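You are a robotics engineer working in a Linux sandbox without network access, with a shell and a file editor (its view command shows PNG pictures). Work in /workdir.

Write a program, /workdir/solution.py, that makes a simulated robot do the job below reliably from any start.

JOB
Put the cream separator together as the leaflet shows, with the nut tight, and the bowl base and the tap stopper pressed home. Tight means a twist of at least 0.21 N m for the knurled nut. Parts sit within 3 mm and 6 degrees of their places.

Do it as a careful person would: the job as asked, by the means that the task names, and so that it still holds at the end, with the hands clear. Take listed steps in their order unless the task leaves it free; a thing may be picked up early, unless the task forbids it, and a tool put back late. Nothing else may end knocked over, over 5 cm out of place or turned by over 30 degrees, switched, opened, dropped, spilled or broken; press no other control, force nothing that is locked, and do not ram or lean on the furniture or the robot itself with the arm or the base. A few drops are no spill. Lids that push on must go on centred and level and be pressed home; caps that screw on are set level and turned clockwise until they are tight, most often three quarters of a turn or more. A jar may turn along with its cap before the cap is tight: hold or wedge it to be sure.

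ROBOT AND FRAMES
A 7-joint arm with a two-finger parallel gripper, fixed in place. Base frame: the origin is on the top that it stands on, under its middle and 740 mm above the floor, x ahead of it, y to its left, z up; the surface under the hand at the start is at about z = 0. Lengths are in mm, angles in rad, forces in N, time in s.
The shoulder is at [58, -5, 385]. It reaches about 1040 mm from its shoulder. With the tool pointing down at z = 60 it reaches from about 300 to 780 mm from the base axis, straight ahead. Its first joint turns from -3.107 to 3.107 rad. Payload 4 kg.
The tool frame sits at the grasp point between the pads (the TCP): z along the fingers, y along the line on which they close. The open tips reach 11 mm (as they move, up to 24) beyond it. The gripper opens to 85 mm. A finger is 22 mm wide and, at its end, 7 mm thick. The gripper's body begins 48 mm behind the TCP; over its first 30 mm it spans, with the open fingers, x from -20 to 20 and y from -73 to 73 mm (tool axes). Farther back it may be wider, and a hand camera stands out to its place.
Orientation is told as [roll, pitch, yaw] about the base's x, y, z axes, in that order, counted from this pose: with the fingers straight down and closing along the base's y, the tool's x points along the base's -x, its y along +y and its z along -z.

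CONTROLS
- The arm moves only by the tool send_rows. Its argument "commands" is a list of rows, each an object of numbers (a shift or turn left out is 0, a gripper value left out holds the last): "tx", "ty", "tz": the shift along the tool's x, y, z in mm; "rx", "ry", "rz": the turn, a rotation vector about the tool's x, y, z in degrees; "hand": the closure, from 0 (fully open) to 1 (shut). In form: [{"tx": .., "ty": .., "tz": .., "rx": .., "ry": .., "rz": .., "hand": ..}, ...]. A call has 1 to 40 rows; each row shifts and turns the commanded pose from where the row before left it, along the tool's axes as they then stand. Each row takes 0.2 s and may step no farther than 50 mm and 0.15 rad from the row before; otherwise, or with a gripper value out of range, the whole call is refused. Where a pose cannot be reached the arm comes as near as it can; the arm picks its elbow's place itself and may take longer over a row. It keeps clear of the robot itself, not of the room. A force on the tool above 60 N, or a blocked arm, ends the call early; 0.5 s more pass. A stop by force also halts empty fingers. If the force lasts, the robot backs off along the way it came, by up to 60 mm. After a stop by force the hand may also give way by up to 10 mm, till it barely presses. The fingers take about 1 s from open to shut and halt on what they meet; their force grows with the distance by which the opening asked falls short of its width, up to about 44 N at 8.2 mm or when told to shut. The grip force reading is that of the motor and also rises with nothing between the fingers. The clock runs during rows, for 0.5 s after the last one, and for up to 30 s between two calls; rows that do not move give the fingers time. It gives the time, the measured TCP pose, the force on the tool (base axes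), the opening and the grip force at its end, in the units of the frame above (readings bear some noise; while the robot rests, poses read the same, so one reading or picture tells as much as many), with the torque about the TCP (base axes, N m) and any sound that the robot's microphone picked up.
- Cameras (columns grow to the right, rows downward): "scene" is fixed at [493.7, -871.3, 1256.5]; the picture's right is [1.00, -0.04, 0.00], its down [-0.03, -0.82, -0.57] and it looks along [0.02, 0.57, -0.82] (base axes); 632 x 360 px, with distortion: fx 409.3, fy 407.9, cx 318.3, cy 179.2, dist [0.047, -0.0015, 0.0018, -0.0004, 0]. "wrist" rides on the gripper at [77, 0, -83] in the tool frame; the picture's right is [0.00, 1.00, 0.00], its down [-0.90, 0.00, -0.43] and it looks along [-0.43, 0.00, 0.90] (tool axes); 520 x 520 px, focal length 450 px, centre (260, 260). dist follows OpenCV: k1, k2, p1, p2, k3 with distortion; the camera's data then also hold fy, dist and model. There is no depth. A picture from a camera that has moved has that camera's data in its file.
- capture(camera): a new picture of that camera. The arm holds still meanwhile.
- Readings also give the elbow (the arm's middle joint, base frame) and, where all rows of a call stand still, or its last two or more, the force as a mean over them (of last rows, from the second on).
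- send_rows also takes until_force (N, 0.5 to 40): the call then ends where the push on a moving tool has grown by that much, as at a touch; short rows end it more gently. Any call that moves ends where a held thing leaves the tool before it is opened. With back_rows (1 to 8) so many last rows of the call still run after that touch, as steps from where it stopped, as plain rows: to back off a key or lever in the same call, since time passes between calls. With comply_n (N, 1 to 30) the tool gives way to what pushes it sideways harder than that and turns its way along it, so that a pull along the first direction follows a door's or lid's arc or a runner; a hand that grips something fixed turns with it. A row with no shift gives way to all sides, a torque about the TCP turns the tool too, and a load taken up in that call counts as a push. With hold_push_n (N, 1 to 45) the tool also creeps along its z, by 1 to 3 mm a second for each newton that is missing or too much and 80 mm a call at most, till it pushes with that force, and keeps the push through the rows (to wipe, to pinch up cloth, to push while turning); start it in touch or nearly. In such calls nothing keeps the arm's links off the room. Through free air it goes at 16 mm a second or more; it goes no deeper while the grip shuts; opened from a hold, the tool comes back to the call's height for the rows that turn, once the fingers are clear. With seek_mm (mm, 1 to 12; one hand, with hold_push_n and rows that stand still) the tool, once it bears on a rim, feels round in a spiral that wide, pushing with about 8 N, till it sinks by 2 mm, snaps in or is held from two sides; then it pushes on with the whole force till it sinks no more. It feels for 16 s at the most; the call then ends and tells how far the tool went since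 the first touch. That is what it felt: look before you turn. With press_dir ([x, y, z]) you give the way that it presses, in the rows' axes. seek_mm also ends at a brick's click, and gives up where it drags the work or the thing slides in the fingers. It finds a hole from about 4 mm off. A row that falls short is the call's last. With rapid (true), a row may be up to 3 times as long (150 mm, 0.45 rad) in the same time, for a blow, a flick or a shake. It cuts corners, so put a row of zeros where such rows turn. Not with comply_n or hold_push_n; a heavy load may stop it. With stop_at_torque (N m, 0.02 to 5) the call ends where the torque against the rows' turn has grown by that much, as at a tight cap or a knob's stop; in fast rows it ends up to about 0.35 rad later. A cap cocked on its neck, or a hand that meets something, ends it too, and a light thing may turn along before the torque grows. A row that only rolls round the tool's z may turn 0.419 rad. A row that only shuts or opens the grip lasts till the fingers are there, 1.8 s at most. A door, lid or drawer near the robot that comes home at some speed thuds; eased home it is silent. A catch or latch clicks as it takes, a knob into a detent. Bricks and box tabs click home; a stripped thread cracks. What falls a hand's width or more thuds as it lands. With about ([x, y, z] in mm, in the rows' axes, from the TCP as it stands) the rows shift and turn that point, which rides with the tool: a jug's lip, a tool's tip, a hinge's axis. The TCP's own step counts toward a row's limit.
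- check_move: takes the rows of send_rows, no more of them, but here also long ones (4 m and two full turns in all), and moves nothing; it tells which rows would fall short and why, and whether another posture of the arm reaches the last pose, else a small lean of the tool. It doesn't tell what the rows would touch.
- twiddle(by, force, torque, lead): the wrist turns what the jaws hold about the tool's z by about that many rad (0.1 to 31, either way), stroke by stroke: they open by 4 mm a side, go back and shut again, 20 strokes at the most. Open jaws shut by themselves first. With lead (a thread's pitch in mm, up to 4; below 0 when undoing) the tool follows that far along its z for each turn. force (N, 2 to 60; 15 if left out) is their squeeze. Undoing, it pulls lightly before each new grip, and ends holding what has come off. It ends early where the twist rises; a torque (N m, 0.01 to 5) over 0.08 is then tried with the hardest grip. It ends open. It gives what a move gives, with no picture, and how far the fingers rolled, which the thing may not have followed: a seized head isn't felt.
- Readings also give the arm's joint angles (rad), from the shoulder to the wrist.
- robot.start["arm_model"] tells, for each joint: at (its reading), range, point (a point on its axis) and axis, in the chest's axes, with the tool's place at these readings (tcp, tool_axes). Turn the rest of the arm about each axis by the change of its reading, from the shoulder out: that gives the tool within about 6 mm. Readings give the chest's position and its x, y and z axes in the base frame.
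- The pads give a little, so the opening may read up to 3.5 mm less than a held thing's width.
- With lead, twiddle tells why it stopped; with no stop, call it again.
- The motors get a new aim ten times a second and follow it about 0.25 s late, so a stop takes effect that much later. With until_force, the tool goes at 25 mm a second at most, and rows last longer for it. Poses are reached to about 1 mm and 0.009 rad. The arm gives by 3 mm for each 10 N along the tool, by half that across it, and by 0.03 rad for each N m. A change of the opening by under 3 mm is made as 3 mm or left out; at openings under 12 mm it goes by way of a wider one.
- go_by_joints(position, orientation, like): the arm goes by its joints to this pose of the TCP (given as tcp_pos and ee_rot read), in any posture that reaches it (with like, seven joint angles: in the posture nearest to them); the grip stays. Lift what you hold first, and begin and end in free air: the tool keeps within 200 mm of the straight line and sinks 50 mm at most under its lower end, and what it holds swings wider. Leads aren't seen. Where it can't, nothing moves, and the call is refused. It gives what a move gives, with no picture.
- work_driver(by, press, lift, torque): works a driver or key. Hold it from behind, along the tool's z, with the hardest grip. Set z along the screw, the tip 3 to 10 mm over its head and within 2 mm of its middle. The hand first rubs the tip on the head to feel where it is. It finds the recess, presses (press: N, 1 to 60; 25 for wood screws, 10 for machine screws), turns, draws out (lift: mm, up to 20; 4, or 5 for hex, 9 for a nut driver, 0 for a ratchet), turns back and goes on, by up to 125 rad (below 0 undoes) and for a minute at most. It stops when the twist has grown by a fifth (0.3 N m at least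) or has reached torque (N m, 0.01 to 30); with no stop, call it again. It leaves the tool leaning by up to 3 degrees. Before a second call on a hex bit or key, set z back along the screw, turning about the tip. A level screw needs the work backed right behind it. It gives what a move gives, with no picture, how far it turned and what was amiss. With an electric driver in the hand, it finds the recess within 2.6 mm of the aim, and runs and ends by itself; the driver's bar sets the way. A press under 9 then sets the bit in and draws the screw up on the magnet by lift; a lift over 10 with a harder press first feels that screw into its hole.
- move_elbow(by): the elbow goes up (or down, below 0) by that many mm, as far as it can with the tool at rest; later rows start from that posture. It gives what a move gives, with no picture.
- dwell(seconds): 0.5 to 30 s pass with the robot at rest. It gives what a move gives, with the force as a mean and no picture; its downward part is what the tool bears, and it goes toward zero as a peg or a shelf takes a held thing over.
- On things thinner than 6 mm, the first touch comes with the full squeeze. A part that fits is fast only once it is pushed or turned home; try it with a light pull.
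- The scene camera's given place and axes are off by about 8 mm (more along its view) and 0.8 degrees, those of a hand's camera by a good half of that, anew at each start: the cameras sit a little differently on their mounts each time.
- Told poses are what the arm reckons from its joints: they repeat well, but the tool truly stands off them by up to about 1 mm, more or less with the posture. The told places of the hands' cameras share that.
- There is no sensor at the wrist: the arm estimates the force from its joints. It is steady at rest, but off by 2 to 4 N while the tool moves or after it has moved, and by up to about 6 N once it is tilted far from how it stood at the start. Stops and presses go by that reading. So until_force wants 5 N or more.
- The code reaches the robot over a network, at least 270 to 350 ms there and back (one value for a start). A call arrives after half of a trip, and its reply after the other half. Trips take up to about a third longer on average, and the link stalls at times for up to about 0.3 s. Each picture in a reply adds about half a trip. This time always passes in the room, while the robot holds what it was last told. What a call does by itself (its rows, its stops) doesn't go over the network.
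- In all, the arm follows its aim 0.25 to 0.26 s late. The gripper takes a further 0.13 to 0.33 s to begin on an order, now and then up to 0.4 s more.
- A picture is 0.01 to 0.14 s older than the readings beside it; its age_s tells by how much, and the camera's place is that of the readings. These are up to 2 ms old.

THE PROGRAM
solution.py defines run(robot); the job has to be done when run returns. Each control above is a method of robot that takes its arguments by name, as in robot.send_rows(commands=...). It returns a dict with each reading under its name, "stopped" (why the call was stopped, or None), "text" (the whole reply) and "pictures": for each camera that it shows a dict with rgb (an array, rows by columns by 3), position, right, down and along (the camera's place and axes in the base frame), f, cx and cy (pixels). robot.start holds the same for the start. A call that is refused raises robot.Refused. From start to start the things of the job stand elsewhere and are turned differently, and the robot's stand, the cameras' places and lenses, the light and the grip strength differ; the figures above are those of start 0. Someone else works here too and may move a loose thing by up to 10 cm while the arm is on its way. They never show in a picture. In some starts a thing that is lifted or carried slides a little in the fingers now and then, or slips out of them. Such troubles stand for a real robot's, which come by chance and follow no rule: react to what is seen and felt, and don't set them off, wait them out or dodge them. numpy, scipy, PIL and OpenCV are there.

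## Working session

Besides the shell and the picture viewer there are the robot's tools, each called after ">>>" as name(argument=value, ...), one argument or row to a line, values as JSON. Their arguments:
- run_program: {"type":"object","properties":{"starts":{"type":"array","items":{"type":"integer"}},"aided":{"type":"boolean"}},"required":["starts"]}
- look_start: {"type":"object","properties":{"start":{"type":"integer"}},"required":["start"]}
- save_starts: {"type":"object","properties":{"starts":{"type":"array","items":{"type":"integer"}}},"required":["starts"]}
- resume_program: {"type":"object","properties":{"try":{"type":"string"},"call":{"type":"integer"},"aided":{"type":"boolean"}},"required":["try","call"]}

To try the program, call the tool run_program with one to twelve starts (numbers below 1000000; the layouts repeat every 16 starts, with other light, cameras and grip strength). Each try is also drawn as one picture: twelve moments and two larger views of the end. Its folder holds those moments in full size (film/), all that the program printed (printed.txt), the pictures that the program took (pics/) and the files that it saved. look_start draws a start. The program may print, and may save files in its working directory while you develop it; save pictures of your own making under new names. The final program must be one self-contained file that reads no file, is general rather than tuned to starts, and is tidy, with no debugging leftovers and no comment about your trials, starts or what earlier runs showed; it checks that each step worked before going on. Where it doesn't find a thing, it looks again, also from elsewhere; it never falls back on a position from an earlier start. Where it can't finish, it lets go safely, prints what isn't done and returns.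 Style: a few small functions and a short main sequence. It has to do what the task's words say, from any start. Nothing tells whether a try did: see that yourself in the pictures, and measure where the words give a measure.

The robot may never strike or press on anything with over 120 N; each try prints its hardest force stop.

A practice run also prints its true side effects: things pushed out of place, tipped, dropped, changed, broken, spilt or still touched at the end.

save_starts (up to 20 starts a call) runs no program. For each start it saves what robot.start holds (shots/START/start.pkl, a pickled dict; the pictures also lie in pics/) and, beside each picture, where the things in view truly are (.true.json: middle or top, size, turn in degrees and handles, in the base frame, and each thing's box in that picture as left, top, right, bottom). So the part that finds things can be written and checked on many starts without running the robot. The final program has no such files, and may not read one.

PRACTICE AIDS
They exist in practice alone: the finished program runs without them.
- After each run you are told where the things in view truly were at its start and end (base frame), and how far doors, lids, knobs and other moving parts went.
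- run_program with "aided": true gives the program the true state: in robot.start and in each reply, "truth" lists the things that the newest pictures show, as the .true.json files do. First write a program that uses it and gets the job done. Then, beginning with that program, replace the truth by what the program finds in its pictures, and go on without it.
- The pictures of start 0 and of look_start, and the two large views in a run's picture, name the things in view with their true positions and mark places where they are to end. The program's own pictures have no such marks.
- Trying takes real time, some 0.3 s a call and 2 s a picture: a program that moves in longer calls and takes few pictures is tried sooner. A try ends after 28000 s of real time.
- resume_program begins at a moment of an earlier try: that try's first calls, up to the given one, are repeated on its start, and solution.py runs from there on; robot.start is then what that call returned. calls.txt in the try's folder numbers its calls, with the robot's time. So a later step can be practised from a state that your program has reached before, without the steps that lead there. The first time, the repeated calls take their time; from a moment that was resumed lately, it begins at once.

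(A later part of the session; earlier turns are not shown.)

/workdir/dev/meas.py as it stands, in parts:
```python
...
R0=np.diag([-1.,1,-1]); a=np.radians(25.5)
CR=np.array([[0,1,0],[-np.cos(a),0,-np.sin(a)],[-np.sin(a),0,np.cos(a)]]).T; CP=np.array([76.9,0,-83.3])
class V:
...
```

```bash
cd /workdir; sed 's/"joints allow a turn about the tool.s z of": \[[-0-9., ]*\]//' runs/008_start0/printed.txt | grep -v -E '^(clock|tcp_pos|ee_rot|ft_force|moment|gripper_w|grip_force|joint|elbow|chest)' | cut -c1-200 | head -150
cat > dev/sheet.py <<'EOF'
import pickle,cv2,numpy as np,sys
L=pickle.load(open(sys.argv[1]+'/log.pkl','rb'))
ids=eval(sys.argv[2]) if len(sys.argv)>2 else range(len(L))
n=int(sys.argv[3]) if len(sys.argv)>3 else 4
ims=[]
for i in ids:
    if i>=len(L): break
    im=L[i]['pic']['rgb'][::-1,::-1,::-1].copy(); cv2.putText(im,f"{i} {L[i]['name']}",(10,510),0,.7,(0,255,255),2); ims.append(im)
while len(ims)%n: ims.append(ims[0]*0)
cv2.imwrite('tmp/s.png',np.vstack([np.hstack(ims[i:i+n]) for i in range(0,len(ims),n)]))
EOF
python3 dev/sheet.py runs/008_start0 "[0,1,2,4,5,6,7,8,9,10,11,14,15,16,17,21]"
```

```text
move           t=5.3 p=[520.1   0.1 330.4] F=[-0.8, -0.4, 0.3] M=[0.05, -0.03, -0.14] w=85.0 g=0.1 stop=None {}
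      err [0.1 0.1 0.4] [ 6.01  2.99 -3.6 ] [-0.1   0.43 -0.13  1.56  0.06  1.16 -0.05]
move           t=6.5 p=[519.7  -0.3 330.6] F=[-0.9, -1.0, -0.1] M=[0.15, -0.11, 0.04] w=85.0 g=0.0 stop=None {}
      err [-0.4 -0.4  0.2] [-0. -1.  2.] [-0.1   0.43 -0.14  1.56  0.06  1.16 -0.05]
grip 38        t=8.3 p=[519.7  -0.3 330.6] F=[-0.8, -0.9, -0.1] M=[0.14, -0.11, 0.05] w=38.5 g=0.1 stop=None {'mean force': [-0.84, -0.94, -0.12], }
move           t=10.7 p=[672.6  45.1 199.5] F=[0.5, -1.9, -0.7] M=[0.11, 0.13, -0.01] w=38.5 g=0.0 stop=None {}
      err [ 0.84 -0.64 -0.5 ] [-4.77 -3.36 -3.04] [ 0.02  0.91 -0.11  1.11  0.1   1.12 -0.07]
move           t=12.1 p=[671.6  45.7 146.8] F=[-0.8, -0.1, 0.4] M=[0.0, -0.11, -0.03] w=38.5 g=0.0 stop=None {}
      err [-0.16 -0.04  0.31] [-3.15  1.76  5.97] [ 0.02  0.98 -0.11  1.16  0.11  1.02 -0.06]
   look 0 base before [-0.65 -0.32 -0.28] [ 0.25 -1.72 -0.17]
move           t=13.9 p=[671.95  45.78 106.52] F=[-1.3, 0.1, 0.2] M=[-0.03, -0.09, 0.1] w=38.5 g=0.1 stop=None {}
      err [0.19 0.04 0.03] [ 5.53 -5.35 -5.19] [ 0.02  1.03 -0.1   1.18  0.1   0.94 -0.07]
down           t=15.6 p=[671.05  45.98  86.12] F=[-0.1, -0.2, 0.2] M=[0.03, 0.07, -0.01] w=38.5 g=0.0 stop=None {}
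      err [-0.71  0.24 -0.37] [-2.21  4.11  5.8 ] [ 0.03  1.07 -0.1   1.17  0.11  0.92 -0.07]
grip 4         t=17.4 p=[671.25  45.88  86.52] F=[0.1, -0.5, 0.2] M=[0.05, 0.04, -0.01] w=14.0 g=34.9 stop=None {'mean force': [-0.05, -0.32, 0.25], }
   look 1 base gripped [-0.3  -0.21  0.53] [ 1.91 -0.83 -0.22]
lift           t=19.5 p=[671.7   46.09 118.73] F=[-2.2, 0.4, -2.2] M=[-0.13, -0.31, -0.2] w=14.0 g=34.8 stop=None {}
      err [0.1 0.1 1.4] [-0.  0.  0.] [ 0.03  1.02 -0.1   1.16  0.11  0.97 -0.06]
move           t=21.1 p=[671.8   46.49 198.93] F=[-0.7, -0.6, -2.4] M=[0.09, -0.21, -0.17] w=14.0 g=35.3 stop=None {}
      err [ 0.1   0.4  -1.07] [-0.16  1.99  0.  ] [ 0.02  0.92 -0.13  1.1   0.12  1.13 -0.07]
move           t=23.1 p=[511.8   46.69 199.53] F=[0.2, 0.6, -0.7] M=[0.07, 0.14, -0.17] w=14.0 g=34.7 stop=None {}
      err [-0.29  0.7   0.6 ] [-0.  0.  0.] [ 0.01  0.6  -0.14  1.77  0.12  0.78 -0.13]
move           t=24.4 p=[512.2   45.19 169.43] F=[-1.1, 0.7, -0.9] M=[-0.23, -0.1, -0.02] w=14.0 g=35.7 stop=None {}
      err [ 0.11 -0.8  -0.9 ] [-0.16  2.   -2.  ] [ 0.01  0.66 -0.13  1.79  0.12  0.7  -0.13]
   look 2 base held [-0.32 -0.44  0.35] [ 1.42 -2.6   1.51]
move           t=26.0 p=[512.98  46.36 170.55] F=[-0.8, -0.1, -1.6] M=[-0.15, -0.09, -0.02] w=14.0 g=35.6 stop=None {}
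      err [0.89 0.37 0.22] [-0.65  0.22 -0.27] [ 0.01  0.66 -0.13  1.79  0.12  0.71 -0.13]
   expect z 140.33268763987263
seat           t=28.7 p=[513.68  45.76 135.85] F=[-4.6, 0.0, 21.2] M=[-0.18, 0.01, 0.22] w=14.0 g=36.3 stop=None {, 'heard': 'snap'}
      err [ 1.59 -0.23 10.52] [ 0.   -7.76  3.71] [ 0.02  0.72 -0.12  1.81  0.14  0.61 -0.14]
heard: snap
dwell          t=30.0 p=[513.28  45.66 135.75] F=[-4.0, -0.2, 19.8] M=[-0.14, -0.04, 0.23] w=14.0 g=35.5 stop=None {'mean force': [-4.05, -0.16, 19.87]}
grip 23        t=32.3 p=[513.28  45.66 135.65] F=[-0.7, 1.0, 0.5] M=[-0.16, -0.08, 0.2] w=22.8 g=0.2 stop=None {'mean force': [-0.56, 0.96, 0.63], }
move           t=33.7 p=[512.18  45.86 155.45] F=[-2.2, 0.0, -0.8] M=[-0.05, -0.22, -0.09] w=22.8 g=0.1 stop=None {}
      err [ -1.1   0.2 -10.2] [ 0.96  5.37 -3.28] [ 0.02  0.69 -0.12  1.79  0.12  0.68 -0.13]
   look 3 base placed [-0.58 -0.5  -0.05] [ 1.37 -1.23  0.52]
grip 0         t=35.7 p=[511.72  45.6  154.75] F=[-2.1, -0.7, -0.6] M=[-0.12, -0.21, -0.1] w=14.0 g=43.6 stop=None {'mean force': [-2.13, -0.33, -0.68], }
move           t=37.0 p=[512.02  46.   177.85] F=[-2.0, -0.1, -2.1] M=[0.01, -0.25, -0.14] w=14.0 g=43.6 stop=None {, 'heard': 'pop'}
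      err [-0.23  0.26  0.85] [-0.81  0.57 -3.88] [ 0.01  0.64 -0.13  1.79  0.12  0.72 -0.12]
press          t=39.2 p=[512.22  45.5  154.05] F=[-7.8, -0.5, 21.1] M=[-0.05, 0.07, 0.03] w=14.0 g=44.0 stop=None {, 'heard': 'snap'}
      err [-0.03 -0.24 10.05] [-1.51 -2.52 -1.89] [ 0.02  0.68 -0.12  1.81  0.13  0.66 -0.12]
heard: snap
move           t=40.8 p=[512.72  46.6  219.65] F=[-0.8, 0.1, -1.6] M=[-0.02, -0.07, -0.1] w=14.0 g=43.4 stop=None {, 'heard': 'pop'}
      err [  0.47   0.86 -10.35] [-0.42 -3.43  5.11] [ 0.    0.57 -0.14  1.75  0.11  0.83 -0.09]
grip 85        t=43.0 p=[512.32  45.8  219.35] F=[-0.5, 0.2, -0.6] M=[-0.11, -0.08, -0.06] w=85.0 g=0.0 stop=None {'mean force': [-0.61, 0.23, -0.79], }
   look 4 base pressed [-0.13 -0.32  0.05] [ 2.07 -1.79  0.12]
move           t=44.7 p=[512.87  45.98 219.45] F=[-0.4, -0.1, 0.0] M=[0.01, 0.01, -0.03] w=85.0 g=0.1 stop=None {}
      err [0.1 0.  0. ] [-0.  0.  0.] [ 0.    0.57 -0.15  1.74  0.11  0.84 -0.09]
grip 85        t=45.7 p=[512.87  45.98 219.55] F=[-0.4, -0.1, 0.0] M=[0.01, 0.0, -0.03] w=85.0 g=0.0 stop=None {'mean force': [-0.36, -0.13, 0.03], }
move           t=49.9 p=[ 331.57 -415.52  199.85] F=[-1.5, 1.5, 0.6] M=[-0.2, -0.09, -0.03] w=85.0 g=0.0 stop=None {}
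      err [-1.24  0.85 -0.15] [ 4.9  -1.65 -5.09] [-1.19  0.7  -0.32  1.61  0.26  0.88  1.61]
move           t=51.7 p=[ 332.37 -416.82   92.35] F=[-0.7, 0.0, -0.4] M=[-0.06, 0.06, 0.07] w=85.0 g=0.0 stop=None {}
      err [-0.44 -0.45  0.25] [-0.91  0.88  1.91] [-1.15  0.88 -0.25  1.67  0.33  0.63  1.55]
   look 5 ring before [-0.1  -0.23 -0.03] [ 0.48 -2.15  1.57]
move           t=53.5 p=[ 332.9  -415.93   51.97] F=[-1.7, 0.3, 0.5] M=[-0.01, -0.18, 0.1] w=85.0 g=0.1 stop=None {}
      err [ 0.09  0.44 -0.13] [-2.5   0.52  3.35] [-1.13  0.96 -0.22  1.67  0.35  0.55  1.53]
down           t=55.2 p=[ 332.7  -417.03   31.97] F=[-1.8, 0.0, 0.1] M=[0.0, -0.24, 0.1] w=85.0 g=0.1 stop=None {}
      err [-0.11 -0.66 -0.13] [-2.48  0.53 -4.65] [-1.12  1.   -0.2   1.67  0.36  0.52  1.52]
grip 70        t=56.6 p=[ 332.4  -416.93   32.87] F=[-1.9, -0.2, -0.4] M=[0.0, -0.26, -0.04] w=70.3 g=1.0 stop=None {'mean force': [-1.81, -0.21, -0.15], }
   look 6 ring gripped [-0.48 -0.36 -0.19] [ 1.46 -2.16  0.24]
lift           t=58.7 p=[ 332.82 -417.06   62.11] F=[-1.4, 0.2, -2.3] M=[-0.03, -0.08, -0.11] w=70.0 g=0.0 stop=None {}
      err [ 0.8  0.  -0.6] [ 1.48 -1.35  0.  ] [-1.14  0.94 -0.23  1.67  0.35  0.58  1.54]
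move           t=60.5 p=[ 332.72 -416.46  200.81] F=[-0.4, -0.1, -1.6] M=[0.02, -0.04, -0.15] w=70.0 g=0.1 stop=None {}
      err [-0.1   0.6   0.81] [-2.83 -0.13 -0.01] [-1.2   0.7  -0.33  1.61  0.27  0.88  1.6 ]
   look 7 ring lifted [-0.46 -0.69  0.01] [ 2.29 -1.17 -0.08]
move           t=65.0 p=[511.84  46.61 198.71] F=[-0.3, -0.4, 0.0] M=[0.08, -0.09, -0.02] w=70.0 g=0.1 stop=None {}
      err [ 0.64  0.79 -2.3 ] [-1.21  2.26 -1.32] [ 0.05  0.6  -0.08  1.77  0.07  0.78 -0.13]
move           t=66.2 p=[510.44  44.91 166.11] F=[-0.9, 0.5, -0.1] M=[-0.05, 0.01, 0.01] w=70.0 g=0.1 stop=None {}
      err [-0.76 -0.91  0.4 ] [ 0.79  2.32 -1.32] [ 0.05  0.65 -0.07  1.8   0.07  0.69 -0.13]
   look 8 ring held [-0.68 -0.37  0.21] [ 0.95 -0.79  1.52]
move           t=67.9 p=[511.42  45.43 165.71] F=[-2.5, 1.1, -0.6] M=[-0.24, -0.26, 0.01] w=70.0 g=0.1 stop=None {}
      err [ 0.22 -0.4   0.01] [-2.28 -5.37  0.26] [ 0.05  0.65 -0.07  1.81  0.07  0.67 -0.13]
   expect z 75.70563577536689
seat           t=71.8 p=[511.12  46.63  98.21] F=[-1.1, -0.1, 1.3] M=[-0.03, 0.02, 0.0] w=70.0 g=0.1 stop=stopped in row 8: the force on the tool changed by as much as was asked; the commanded pose no
      err [-0.08  0.8  30.91] [-0.55  2.69  2.28] [ 0.06  0.79 -0.06  1.83  0.08  0.52 -0.14]
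stopped in row 8: the force on the tool changed by as much as was asked; the commanded pose now lies on the row's line, as far along as the tool got
dwell          t=73.2 p=[511.32  46.63  98.21] F=[-0.8, -0.1, 0.8] M=[-0.03, 0.03, 0.0] w=70.0 g=0.1 stop=None {'mean force': [-0.88, -0.08, 0.84]}
grip 78        t=74.6 p=[511.32  46.63  98.21] F=[-0.6, -0.1, 0.2] M=[-0.03, 0.04, 0.0] w=78.0 g=0.0 stop=None {'mean force': [-0.63, -0.08, 0.41], }
move           t=76.8 p=[510.82  46.03 187.81] F=[-1.3, -0.2, -1.2] M=[-0.06, -0.12, -0.18] w=78.0 g=0.0 stop=None {}
      err [-0.5 -0.6 -0.4] [-0.42 -1.3   0.27] [ 0.05  0.61 -0.07  1.79  0.07  0.74 -0.13]
   look 9 ring placed [-0.25 -0.34  0.01] [ 1.19 -0.72  1.5 ]
   TRUTH {'name': 'sealing ring', 'centre': [333.0, -416.0, 20.0], 'size': [74.0, 74.0, 4.0], 'yaw': 48.0, 'tilt': 0, 'foot_top_z': [18.0, 22.0]}
move           t=78.9 p=[510.95  46.16 200.41] F=[-1.1, 0.1, -0.6] M=[-0.02, -0.12, -0.1] w=78.0 g=0.1 stop=None {}
      err [-0.3   0.1   0.41] [-0.  0.  0.] [ 0.05  0.59 -0.08  1.78  0.06  0.77 -0.12]
grip 38        t=80.7 p=[510.85  46.16 200.11] F=[-1.0, 0.1, -0.6] M=[-0.02, -0.11, -0.1] w=38.1 g=0.1 stop=None {'mean force': [-1.06, 0.09, -0.58], }
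move           t=82.9 p=[424.35 104.76 200.21] F=[-0.2, 0.1, -0.9] M=[0.08, -0.11, -0.06] w=38.1 g=0.0 stop=None {}
      err [0.57 0.1  0.21] [ 3.64 -5.52  0.78] [ 0.38  0.46  0.13  2.04 -0.1   0.64 -0.9 ]
move           t=84.5 p=[423.15 104.26 119.21] F=[-0.7, 0.1, 0.4] M=[0.01, -0.04, 0.09] w=38.1 g=0.0 stop=None {}
      err [-0.63 -0.4  -0.18] [-0.5   3.42  2.78] [ 0.35  0.66  0.09  2.09 -0.14  0.41 -0.86]
   look 10 distributor before [-0.44 -0.16  0.25] [ 1.17 -2.73  0.79]
move           t=86.4 p=[423.76 104.94  78.95] F=[-1.3, 0.1, 0.0] M=[-0.01, -0.07, 0.12] w=38.1 g=0.1 stop=None {}
      err [-0.02  0.28 -0.44] [-0.52  1.4   2.06] [ 0.33  0.76  0.07  2.09 -0.16  0.3  -0.84]
down           t=88.1 p=[423.86 104.24  60.35] F=[-1.0, -0.1, 0.3] M=[-0.02, -0.15, 0.1] w=38.1 g=0.0 stop=None {}
      err [ 0.08 -0.42  0.96] [-0.32 -1.41 -6.94] [ 0.32  0.81  0.06  2.09 -0.17  0.24 -0.84]
grip 9         t=89.7 p=[424.06 104.34  60.25] F=[-1.1, -0.1, 0.5] M=[-0.03, -0.16, 0.1] w=8.0 g=0.1 stop=None {'mean force': [-1.02, -0.09, 0.38], }
   look 11 distributor gripped [-0.57 -0.26 -0.13] [ 1.36 -1.76  1.58]
lift           t=91.8 p=[423.63 104.14  89.67] F=[-1.6, 0.5, -1.6] M=[-0.11, -0.05, -0.17] w=8.0 g=0.1 stop=None {}
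      err [-0.3 -0.1 -0.2] [ 1.5  -1.33  0.  ] [ 0.33  0.73  0.08  2.1  -0.16  0.32 -0.84]
move           t=93.6 p=[424.03 104.44 200.27] F=[-2.0, -0.1, -0.6] M=[0.02, -0.27, -0.18] w=8.0 g=0.0 stop=None {}
      err [0.4  0.3  0.27] [-1.33 -1.5  -0.  ] [ 0.39  0.47  0.15  2.03 -0.11  0.65 -0.89]
move           t=95.8 p=[512.83  46.24 214.17] F=[-1.7, 0.3, -0.8] M=[-0.19, -0.17, -0.08] w=8.0 g=0.1 stop=None {}
      err [ 0.18  0.69 -0.7 ] [-3.07  1.33  1.19] [ 0.06  0.57 -0.06  1.75  0.05  0.82 -0.07]
move           t=96.8 p=[512.23  45.04 209.97] F=[-0.4, 0.4, -0.3] M=[-0.06, -0.04, 0.06] w=8.0 g=0.0 stop=None {}
      err [-0.42 -0.51  0.1 ] [5.98 1.   0.19] [ 0.05  0.58 -0.07  1.76  0.04  0.81 -0.06]
   look 12 distributor held [-0.48 -0.32 -0.05] [ 1.04 -1.3   1.72]
move           t=98.5 p=[513.32  45.98 210.05] F=[-1.0, -0.2, -0.3] M=[0.04, -0.11, 0.0] w=8.0 g=0.0 stop=None {}
      err [0.67 0.42 0.18] [-2.32  0.87  1.33] [ 0.06  0.58 -0.06  1.76  0.05  0.81 -0.07]
   expect z 124.86817757948131
seat           t=101.4 p=[513.02  45.98 170.05] F=[-0.8, 0.8, 0.5] M=[-0.16, 0.05, 0.11] w=8.0 g=0.0 stop=stopped in row 6: the force on the tool changed by as much as was asked; the commanded pose no
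      err [ 0.37  0.42 53.58] [-2.47  2.86  1.33] [ 0.07  0.65 -0.05  1.79  0.05  0.7  -0.07]
stopped in row 6: the force on the tool changed by as much as was asked; the commanded pose now lies on the row's line, as far along as the tool got
dwell          t=102.7 p=[513.02  45.98 170.05] F=[-0.8, 0.7, 0.2] M=[-0.16, 0.06, 0.11] w=8.0 g=0.0 stop=None {'mean force': [-0.82, 0.79, 0.26]}
grip 28        t=104.1 p=[513.02  45.98 169.95] F=[-0.3, 0.9, -0.9] M=[-0.17, 0.03, 0.12] w=28.0 g=0.1 stop=None {'mean force': [-0.36, 0.86, -0.79], }
move           t=106.3 p=[513.02  45.48 254.55] F=[-1.9, 1.0, -1.3] M=[-0.24, -0.17, -0.2] w=28.0 g=0.1 stop=None {}
      err [ 0.  -0.5 -0.4] [-2.02 -3.12  1.32] [ 0.06  0.51 -0.06  1.71  0.04  0.93 -0.07]
   look 13 distributor placed [-0.65 -0.41  0.1 ] [ 0.44 -0.59  0.66]
   TRUTH {'name': 'milk distributor', 'centre': [349.0, 65.0, 28.0], 'size': [60.0, 60.0, 55.0], 'yaw': 38.0, 'tilt': 0, 'foot_top_z': [0.0, 55.0]}
move           t=108.5 p=[513.15  45.39 255.1 ] F=[-1.9, 1.6, -0.4] M=[-0.31, -0.27, 0.02] w=28.0 g=0.1 stop=None {}
      err [0.3 0.  0.4] [-0.  0.  0.] [ 0.06  0.51 -0.06  1.71  0.04  0.93 -0.07]
grip 72        t=110.3 p=[512.85  45.29 254.6 ] F=[-1.8, 1.7, -0.3] M=[-0.32, -0.26, 0.02] w=72.1 g=0.0 stop=None {'mean force': [-1.82, 1.66, -0.29], }
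move           t=112.8 p=[ 544.25 -187.91  199.6 ] F=[-1.4, 0.4, -0.4] M=[-0.1, -0.01, -0.01] w=72.1 g=0.1 stop=None {}
      err [-0.97 -0.28 -0.4 ] [ 3.54 -2.43 -1.1 ] [-0.4   0.71 -0.04  1.53  0.03  0.9   0.4 ]
move           t=114.4 p=[ 545.25 -186.51   96.1 ] F=[-1.9, 0.3, -0.4] M=[-0.13, -0.27, 0.0] w=72.1 g=0.0 stop=None {}
      err [0.03 1.12 0.08] [ 3.44 -0.43  0.9 ] [-0.39  0.89 -0.03  1.59  0.04  0.67  0.39]
   look 14 disc before [-0.29 -1.12  0.1 ] [-0.   -2.58  0.32]
move           t=116.3 p=[ 545.31 -187.82   55.6 ] F=[-1.3, -0.2, 0.0] M=[-0.03, -0.09, 0.03] w=72.1 g=0.0 stop=None {}
      err [ 0.09 -0.19 -0.42] [-5.1  -0.84  0.55] [-0.38  0.96 -0.02  1.59  0.04  0.59  0.39]
down           t=118.0 p=[ 545.21 -188.82   36.5 ] F=[0.1, 0.2, -0.6] M=[-0.06, 0.0, 0.14] w=72.1 g=0.0 stop=None {}
      err [-0.01 -1.19  0.48] [ 2.89 -0.42 -1.45] [-0.39  1.   -0.03  1.58  0.04  0.56  0.39]
grip 51        t=120.1 p=[ 545.21 -187.82   37.2 ] F=[0.1, 0.0, -0.4] M=[-0.08, 0.05, 0.02] w=58.1 g=25.7 stop=None {'mean force': [0.14, 0.06, -0.39], }
   look 15 disc gripped [-0.36 -0.42 -0.26] [ 1.87 -1.42  1.65]
lift           t=122.2 p=[ 544.54 -187.42   66.04] F=[-0.9, -1.0, 0.4] M=[0.06, -0.04, -0.22] w=58.1 g=25.7 stop=None {}
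      err [-0.6 -0.3 -0.8] [0. 0. 0.] [-0.39  0.94 -0.03  1.59  0.04  0.62  0.39]
move           t=124.0 p=[ 545.04 -186.42  200.44] F=[-2.1, 0.5, -1.6] M=[-0.16, -0.19, -0.24] w=58.1 g=26.2 stop=None {}
      err [0.5  1.   0.44] [0. 0. 0.] [-0.39  0.71 -0.04  1.52  0.03  0.91  0.4 ]
move           t=126.4 p=[512.64  45.98 199.64] F=[-0.6, -1.5, -1.0] M=[0.19, -0.18, -0.11] w=58.1 g=26.2 stop=None {}
      err [ 0.47 -0.27 -0.8 ] [-2.99 -0.15 -2.  ] [ 0.08  0.59 -0.03  1.77  0.03  0.78 -0.07]
move           t=127.7 p=[512.44  45.28 165.94] F=[-1.8, -0.3, -0.4] M=[0.0, -0.14, 0.07] w=58.1 g=26.2 stop=None {}
      err [ 0.27 -0.97 -0.9 ] [-2.99 -0.15 -2.  ] [ 0.08  0.66 -0.03  1.8   0.03  0.69 -0.07]
   look 16 disc held [-0.67  0.01  0.06] [ 0.93 -1.18  1.65]
move           t=129.4 p=[512.23  46.81 167.46] F=[-2.3, -0.2, -2.3] M=[-0.02, -0.24, -0.01] w=58.1 g=26.4 stop=None {}
      err [0.06 0.56 0.62] [ 5.06  0.54 -2.01] [ 0.07  0.65 -0.04  1.8   0.02  0.69 -0.07]
   expect z 86.83853273791203
seat           t=133.4 p=[512.03  46.21  98.06] F=[-1.3, -0.4, 1.4] M=[0.02, -0.09, 0.02] w=58.1 g=26.0 stop=stopped in row 8: the force on the tool changed by as much as was asked; the commanded pose
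      err [-0.14 -0.04 19.62] [ 5.16 -1.45 -2.01] [ 0.07  0.79 -0.03  1.83  0.02  0.52 -0.07]
stopped in row 8: the force on the tool changed by as much as was asked; the commanded pose now lies on the row's line, as far along as the tool got
dwell          t=134.7 p=[511.93  46.31  98.06] F=[-1.1, -0.3, 1.0] M=[0.0, -0.08, 0.02] w=58.1 g=26.1 stop=None {'mean force': [-1.15, -0.36, 1.04]}
grip 68        t=136.2 p=[511.93  46.31  98.06] F=[-1.2, -0.2, -0.1] M=[0.02, -0.16, 0.0] w=67.9 g=0.1 stop=None {'mean force': [-1.17, -0.21, 0.13], }
move           t=138.4 p=[511.73  46.21 177.96] F=[-0.4, 0.7, -0.7] M=[0.0, 0.03, -0.15] w=67.9 g=0.1 stop=None {}
      err [-0.2 -0.1 -0.1] [-3.93  0.08 -2.  ] [ 0.08  0.63 -0.03  1.79  0.02  0.72 -0.07]
```

View /workdir/tmp/s.png

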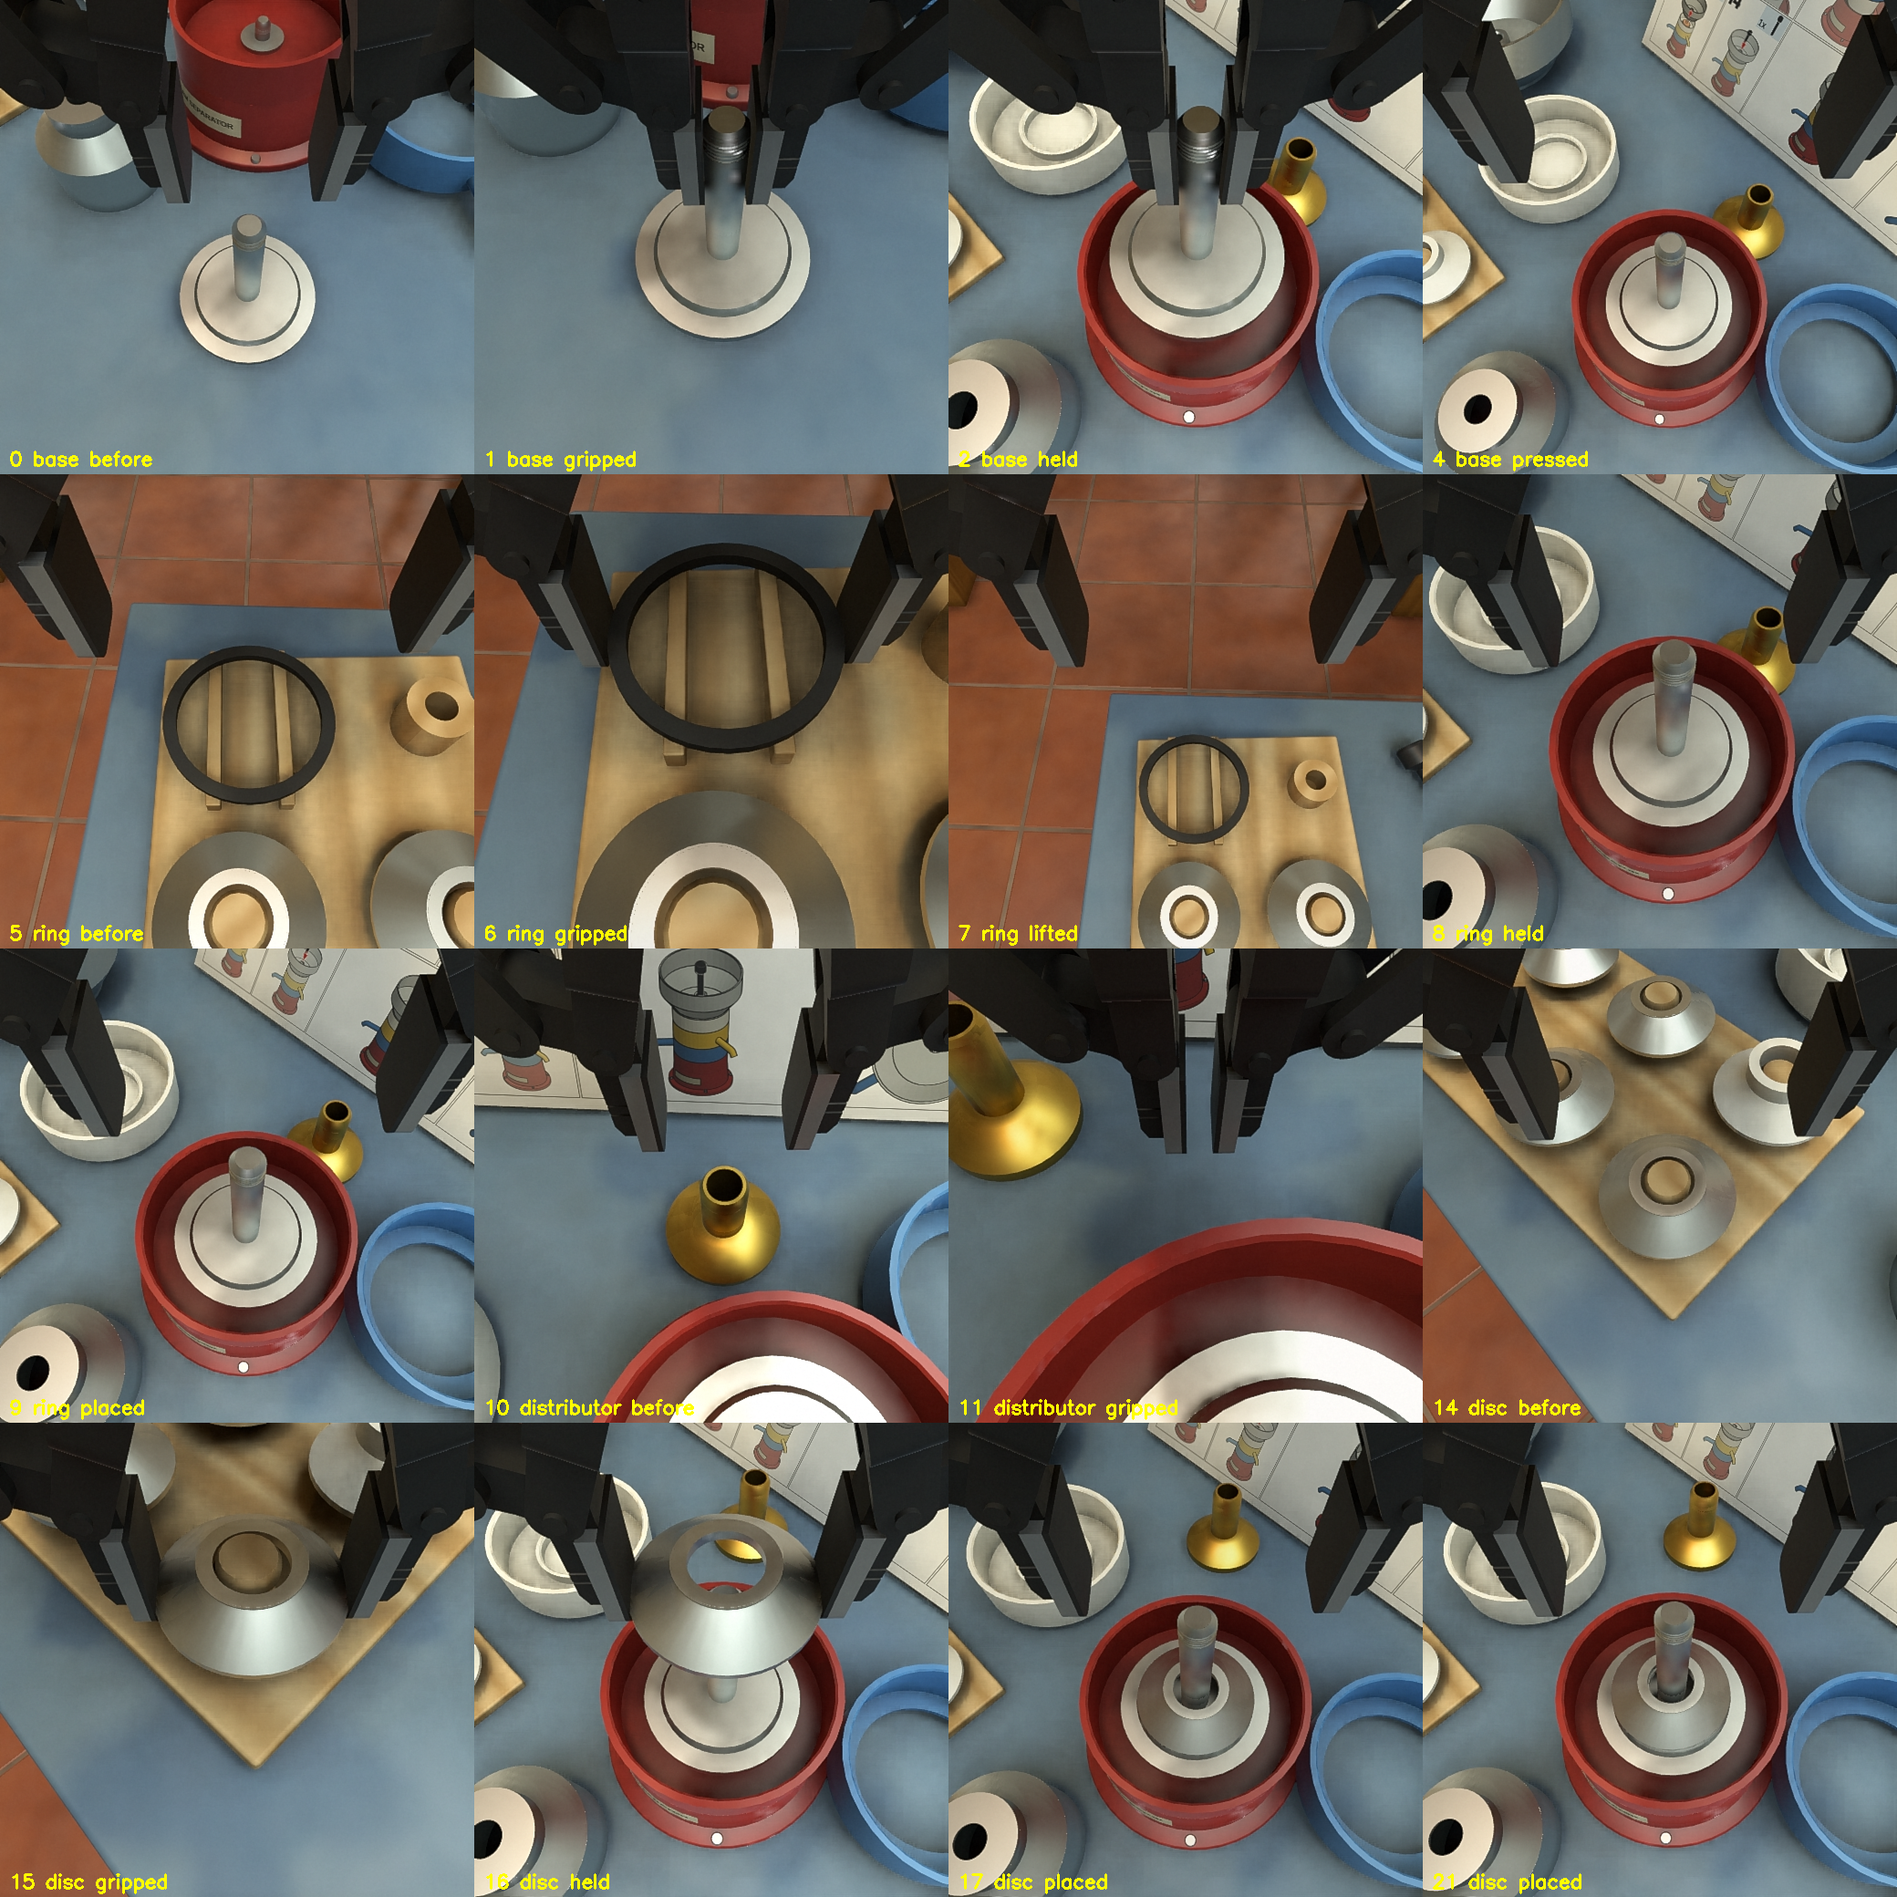

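```bash
cd /workdir; cat > tmp/t.py <<'EOF'
import sys; sys.path.insert(0,'dev')
from meas import *
L=pickle.load(open('runs/008_start0/log.pkl','rb'))+pickle.load(open('runs/007_start0/log.pkl','rb'))[:20]
for l in L:
    v=V(l); R=v.R0@CR.T; p=v.c0-R@CP
    print(f"{l['name']:22s}",p,np.degrees(Rot.from_matrix(R@R0).as_euler('xyz')),'|',v.tcp,np.degrees(l['r']['ee_rot']))
EOF
python3 tmp/t.py
```

```text
base before            [670.95  45.38 146.52] [   0.17   -0.01 -175.39] | [671.6  45.7 146.8] [   0.17   -0.11 -175.38]
base gripped           [671.6   45.99  87.33] [   0.01   -0.17 -175.39] | [671.9  46.2  86.8] [   0.11   -0.23 -175.38]
base held              [512.18  44.96 169.25] [   0.05   -0.19 -175.41] | [512.5  45.4 168.9] [   0.11   -0.34 -175.5 ]
base placed            [511.92  45.8  155.05] [  -0.07   -0.55 -175.64] | [512.5  46.3 155.1] [   0.     -0.63 -175.67]
base pressed           [512.77  45.98 219.45] [   0.01   -0.11 -173.89] | [512.9  46.3 219.4] [   0.11   -0.23 -173.89]
ring before            [ 332.4  -416.73   92.27] [   0.07   -0.13 -131.81] | [ 332.5 -416.5   92.3] [   0.     -0.23 -131.89]
ring gripped           [ 332.02 -417.06   32.7 ] [  -0.08    0.15 -132.28] | [ 332.5 -416.7   32.9] [  -0.11    0.   -132.3 ]
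ring lifted            [ 332.74 -416.79  201.01] [  -0.04    0.14 -132.3 ] | [ 333.2 -416.1  201. ] [   0.     0.  -132.3]
ring held              [510.23  45.23 166.31] [  -0.05   -0.01 -178.1 ] | [510.9  45.6 166.1] [   0.     -0.06 -178.19]
ring placed            [511.25  46.06 187.61] [  -0.07    0.22 -178.1 ] | [511.5  46.4 187.6] [   0.      0.17 -178.19]
distributor before     [422.96 104.43 119.45] [  0.08  -0.04 138.87] | [423.4 104.6 119.2] [  0.23  -0.11 138.83]
distributor gripped    [423.93 104.24  59.87] [ -0.01   0.02 138.4 ] | [424.5 104.5  60. ] [  0.11   0.   138.31]
distributor held       [512.33  44.98 210.05] [  -0.34   -0.03 -175.74] | [512.8  45.3 210.1] [  -0.29   -0.11 -175.84]
distributor placed     [512.85  45.4  254.7 ] [   0.15    0.15 -175.75] | [513.5  45.8 254.6] [   0.17    0.11 -175.78]
disc before            [ 545.61 -187.22   96.1 ] [  -0.16    0.15 -176.97] | [ 545.9 -186.1   96. ] [  -0.17    0.   -176.99]
disc gripped           [ 545.14 -187.12   36.84] [  -0.27   -0.03 -177.01] | [ 545.5 -186.7   37.1] [  -0.17   -0.11 -177.1 ]
disc held              [512.13  45.71 166.26] [  -0.05   -0.04 -177.12] | [512.8  45.7 166.2] [   0.     -0.11 -177.22]
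disc placed            [511.93  45.99 177.76] [  -0.03   -0.04 -177.13] | [512.4  46.2 177.9] [   0.     -0.11 -177.22]
disc before            [ 492.23 -246.09   96.26] [  -0.05   -0.05 -177.12] | [ 492.6 -245.8   96. ] [   0.     -0.23 -177.22]
disc gripped           [ 493.6  -245.67   35.83] [   0.32   -0.1  -176.79] | [ 494.  -245.4   36. ] [   0.4    -0.17 -176.81]
disc held              [512.41  45.32 165.95] [   0.59   -0.11 -176.78] | [513.1  45.8 165.5] [   0.63   -0.23 -176.81]
disc placed            [513.11  45.22 177.21] [   0.06   -0.08 -176.8 ] | [514.   45.4 177.2] [   0.17   -0.17 -176.81]
rack                   [ 343.69 -272.29  287.28] [0.02 0.39 7.44] | [ 343.9 -271.6  287. ] [0.   0.4  7.39]
rack                   [ 408.55 -345.6   283.97] [-0.11 -0.05 76.18] | [ 409.2 -345.3  284.2] [ 0.   0.  76.2]
rack                   [ 500.69 -310.92  284.8 ] [ -0.17   0.15 144.91] | [ 501.5 -311.   284.3] [  0.     0.11 145.02]
rack                   [ 502.93 -211.69  283.67] [   0.27    0.17 -146.45] | [ 503.4 -210.9  284.1] [   0.29    0.11 -146.51]
rack                   [ 410.2  -175.19  284.1 ] [ -0.05   0.3  -77.56] | [ 410.6 -174.8  284.1] [ -0.11   0.17 -77.52]
housing                [463.19  71.56 263.88] [  0.02   0.09 -38.76] | [463.5  72.3 264.3] [ -0.17  -0.11 -38.73]
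housing                [534.57  91.66 264.05] [  -0.06    0.26 -107.53] | [535.2  92.1 263.9] [  -0.17    0.11 -107.72]
housing                [580.49  34.44 264.72] [  -0.14    0.21 -175.91] | [581.   34.7 265. ] [  -0.11    0.11 -176.13]
housing                [543.18 -30.45 264.65] [ -0.33   0.11 115.35] | [543.6 -30.2 264.8] [ -0.29   0.06 115.22]
housing                [468.77 -17.55 264.38] [ 0.12  0.24 46.29] | [469.1 -17.2 264.5] [ 0.11  0.17 46.12]
base                   [568.75   8.37 151.19] [-15.69 -24.1   37.54] | [569.3   8.6 152. ] [-15.81 -24.01  37.47]
base                   [636.59   6.85 181.09] [-0.09  0.01 45.07] | [637.3   6.6 181.2] [-0.11  0.17 44.98]
base                   [677.96   4.97 182.79] [ -0.1   -0.14 125.85] | [678.3   5.1 182.6] [  0.    -0.23 125.88]
base                   [689.07  40.62 182.84] [   0.05    0.35 -159.93] | [689.3  40.6 182.3] [   0.11    0.23 -159.91]
nut                    [711.45  71.96  90.28] [-16.44 -30.71  37.03] | [712.3  72.5  90.5] [-16.39 -30.71  36.9 ]
nut                    [750.1   68.04 111.81] [-15.45  -6.95  73.29] | [750.7  67.9 111.2] [-15.41  -6.82  73.28]
nut                    [762.79  78.35 119.12] [-2.29 -5.5  32.61] | [763.   79.3 118.7] [-2.29 -5.5  32.66]
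distributor            [415.98  56.24 207.64] [ 0.1   0.12 81.67] | [416.3  56.5 207.8] [ 0.11  0.11 81.7 ]
distributor            [460.64  73.2  208.66] [ -0.18   0.1  138.55] | [461.4  73.  208.7] [ -0.11   0.11 138.48]
distributor            [470.77 118.92 207.21] [   0.13    0.14 -163.87] | [471.3 119.1 207.4] [   0.23    0.11 -163.98]
```

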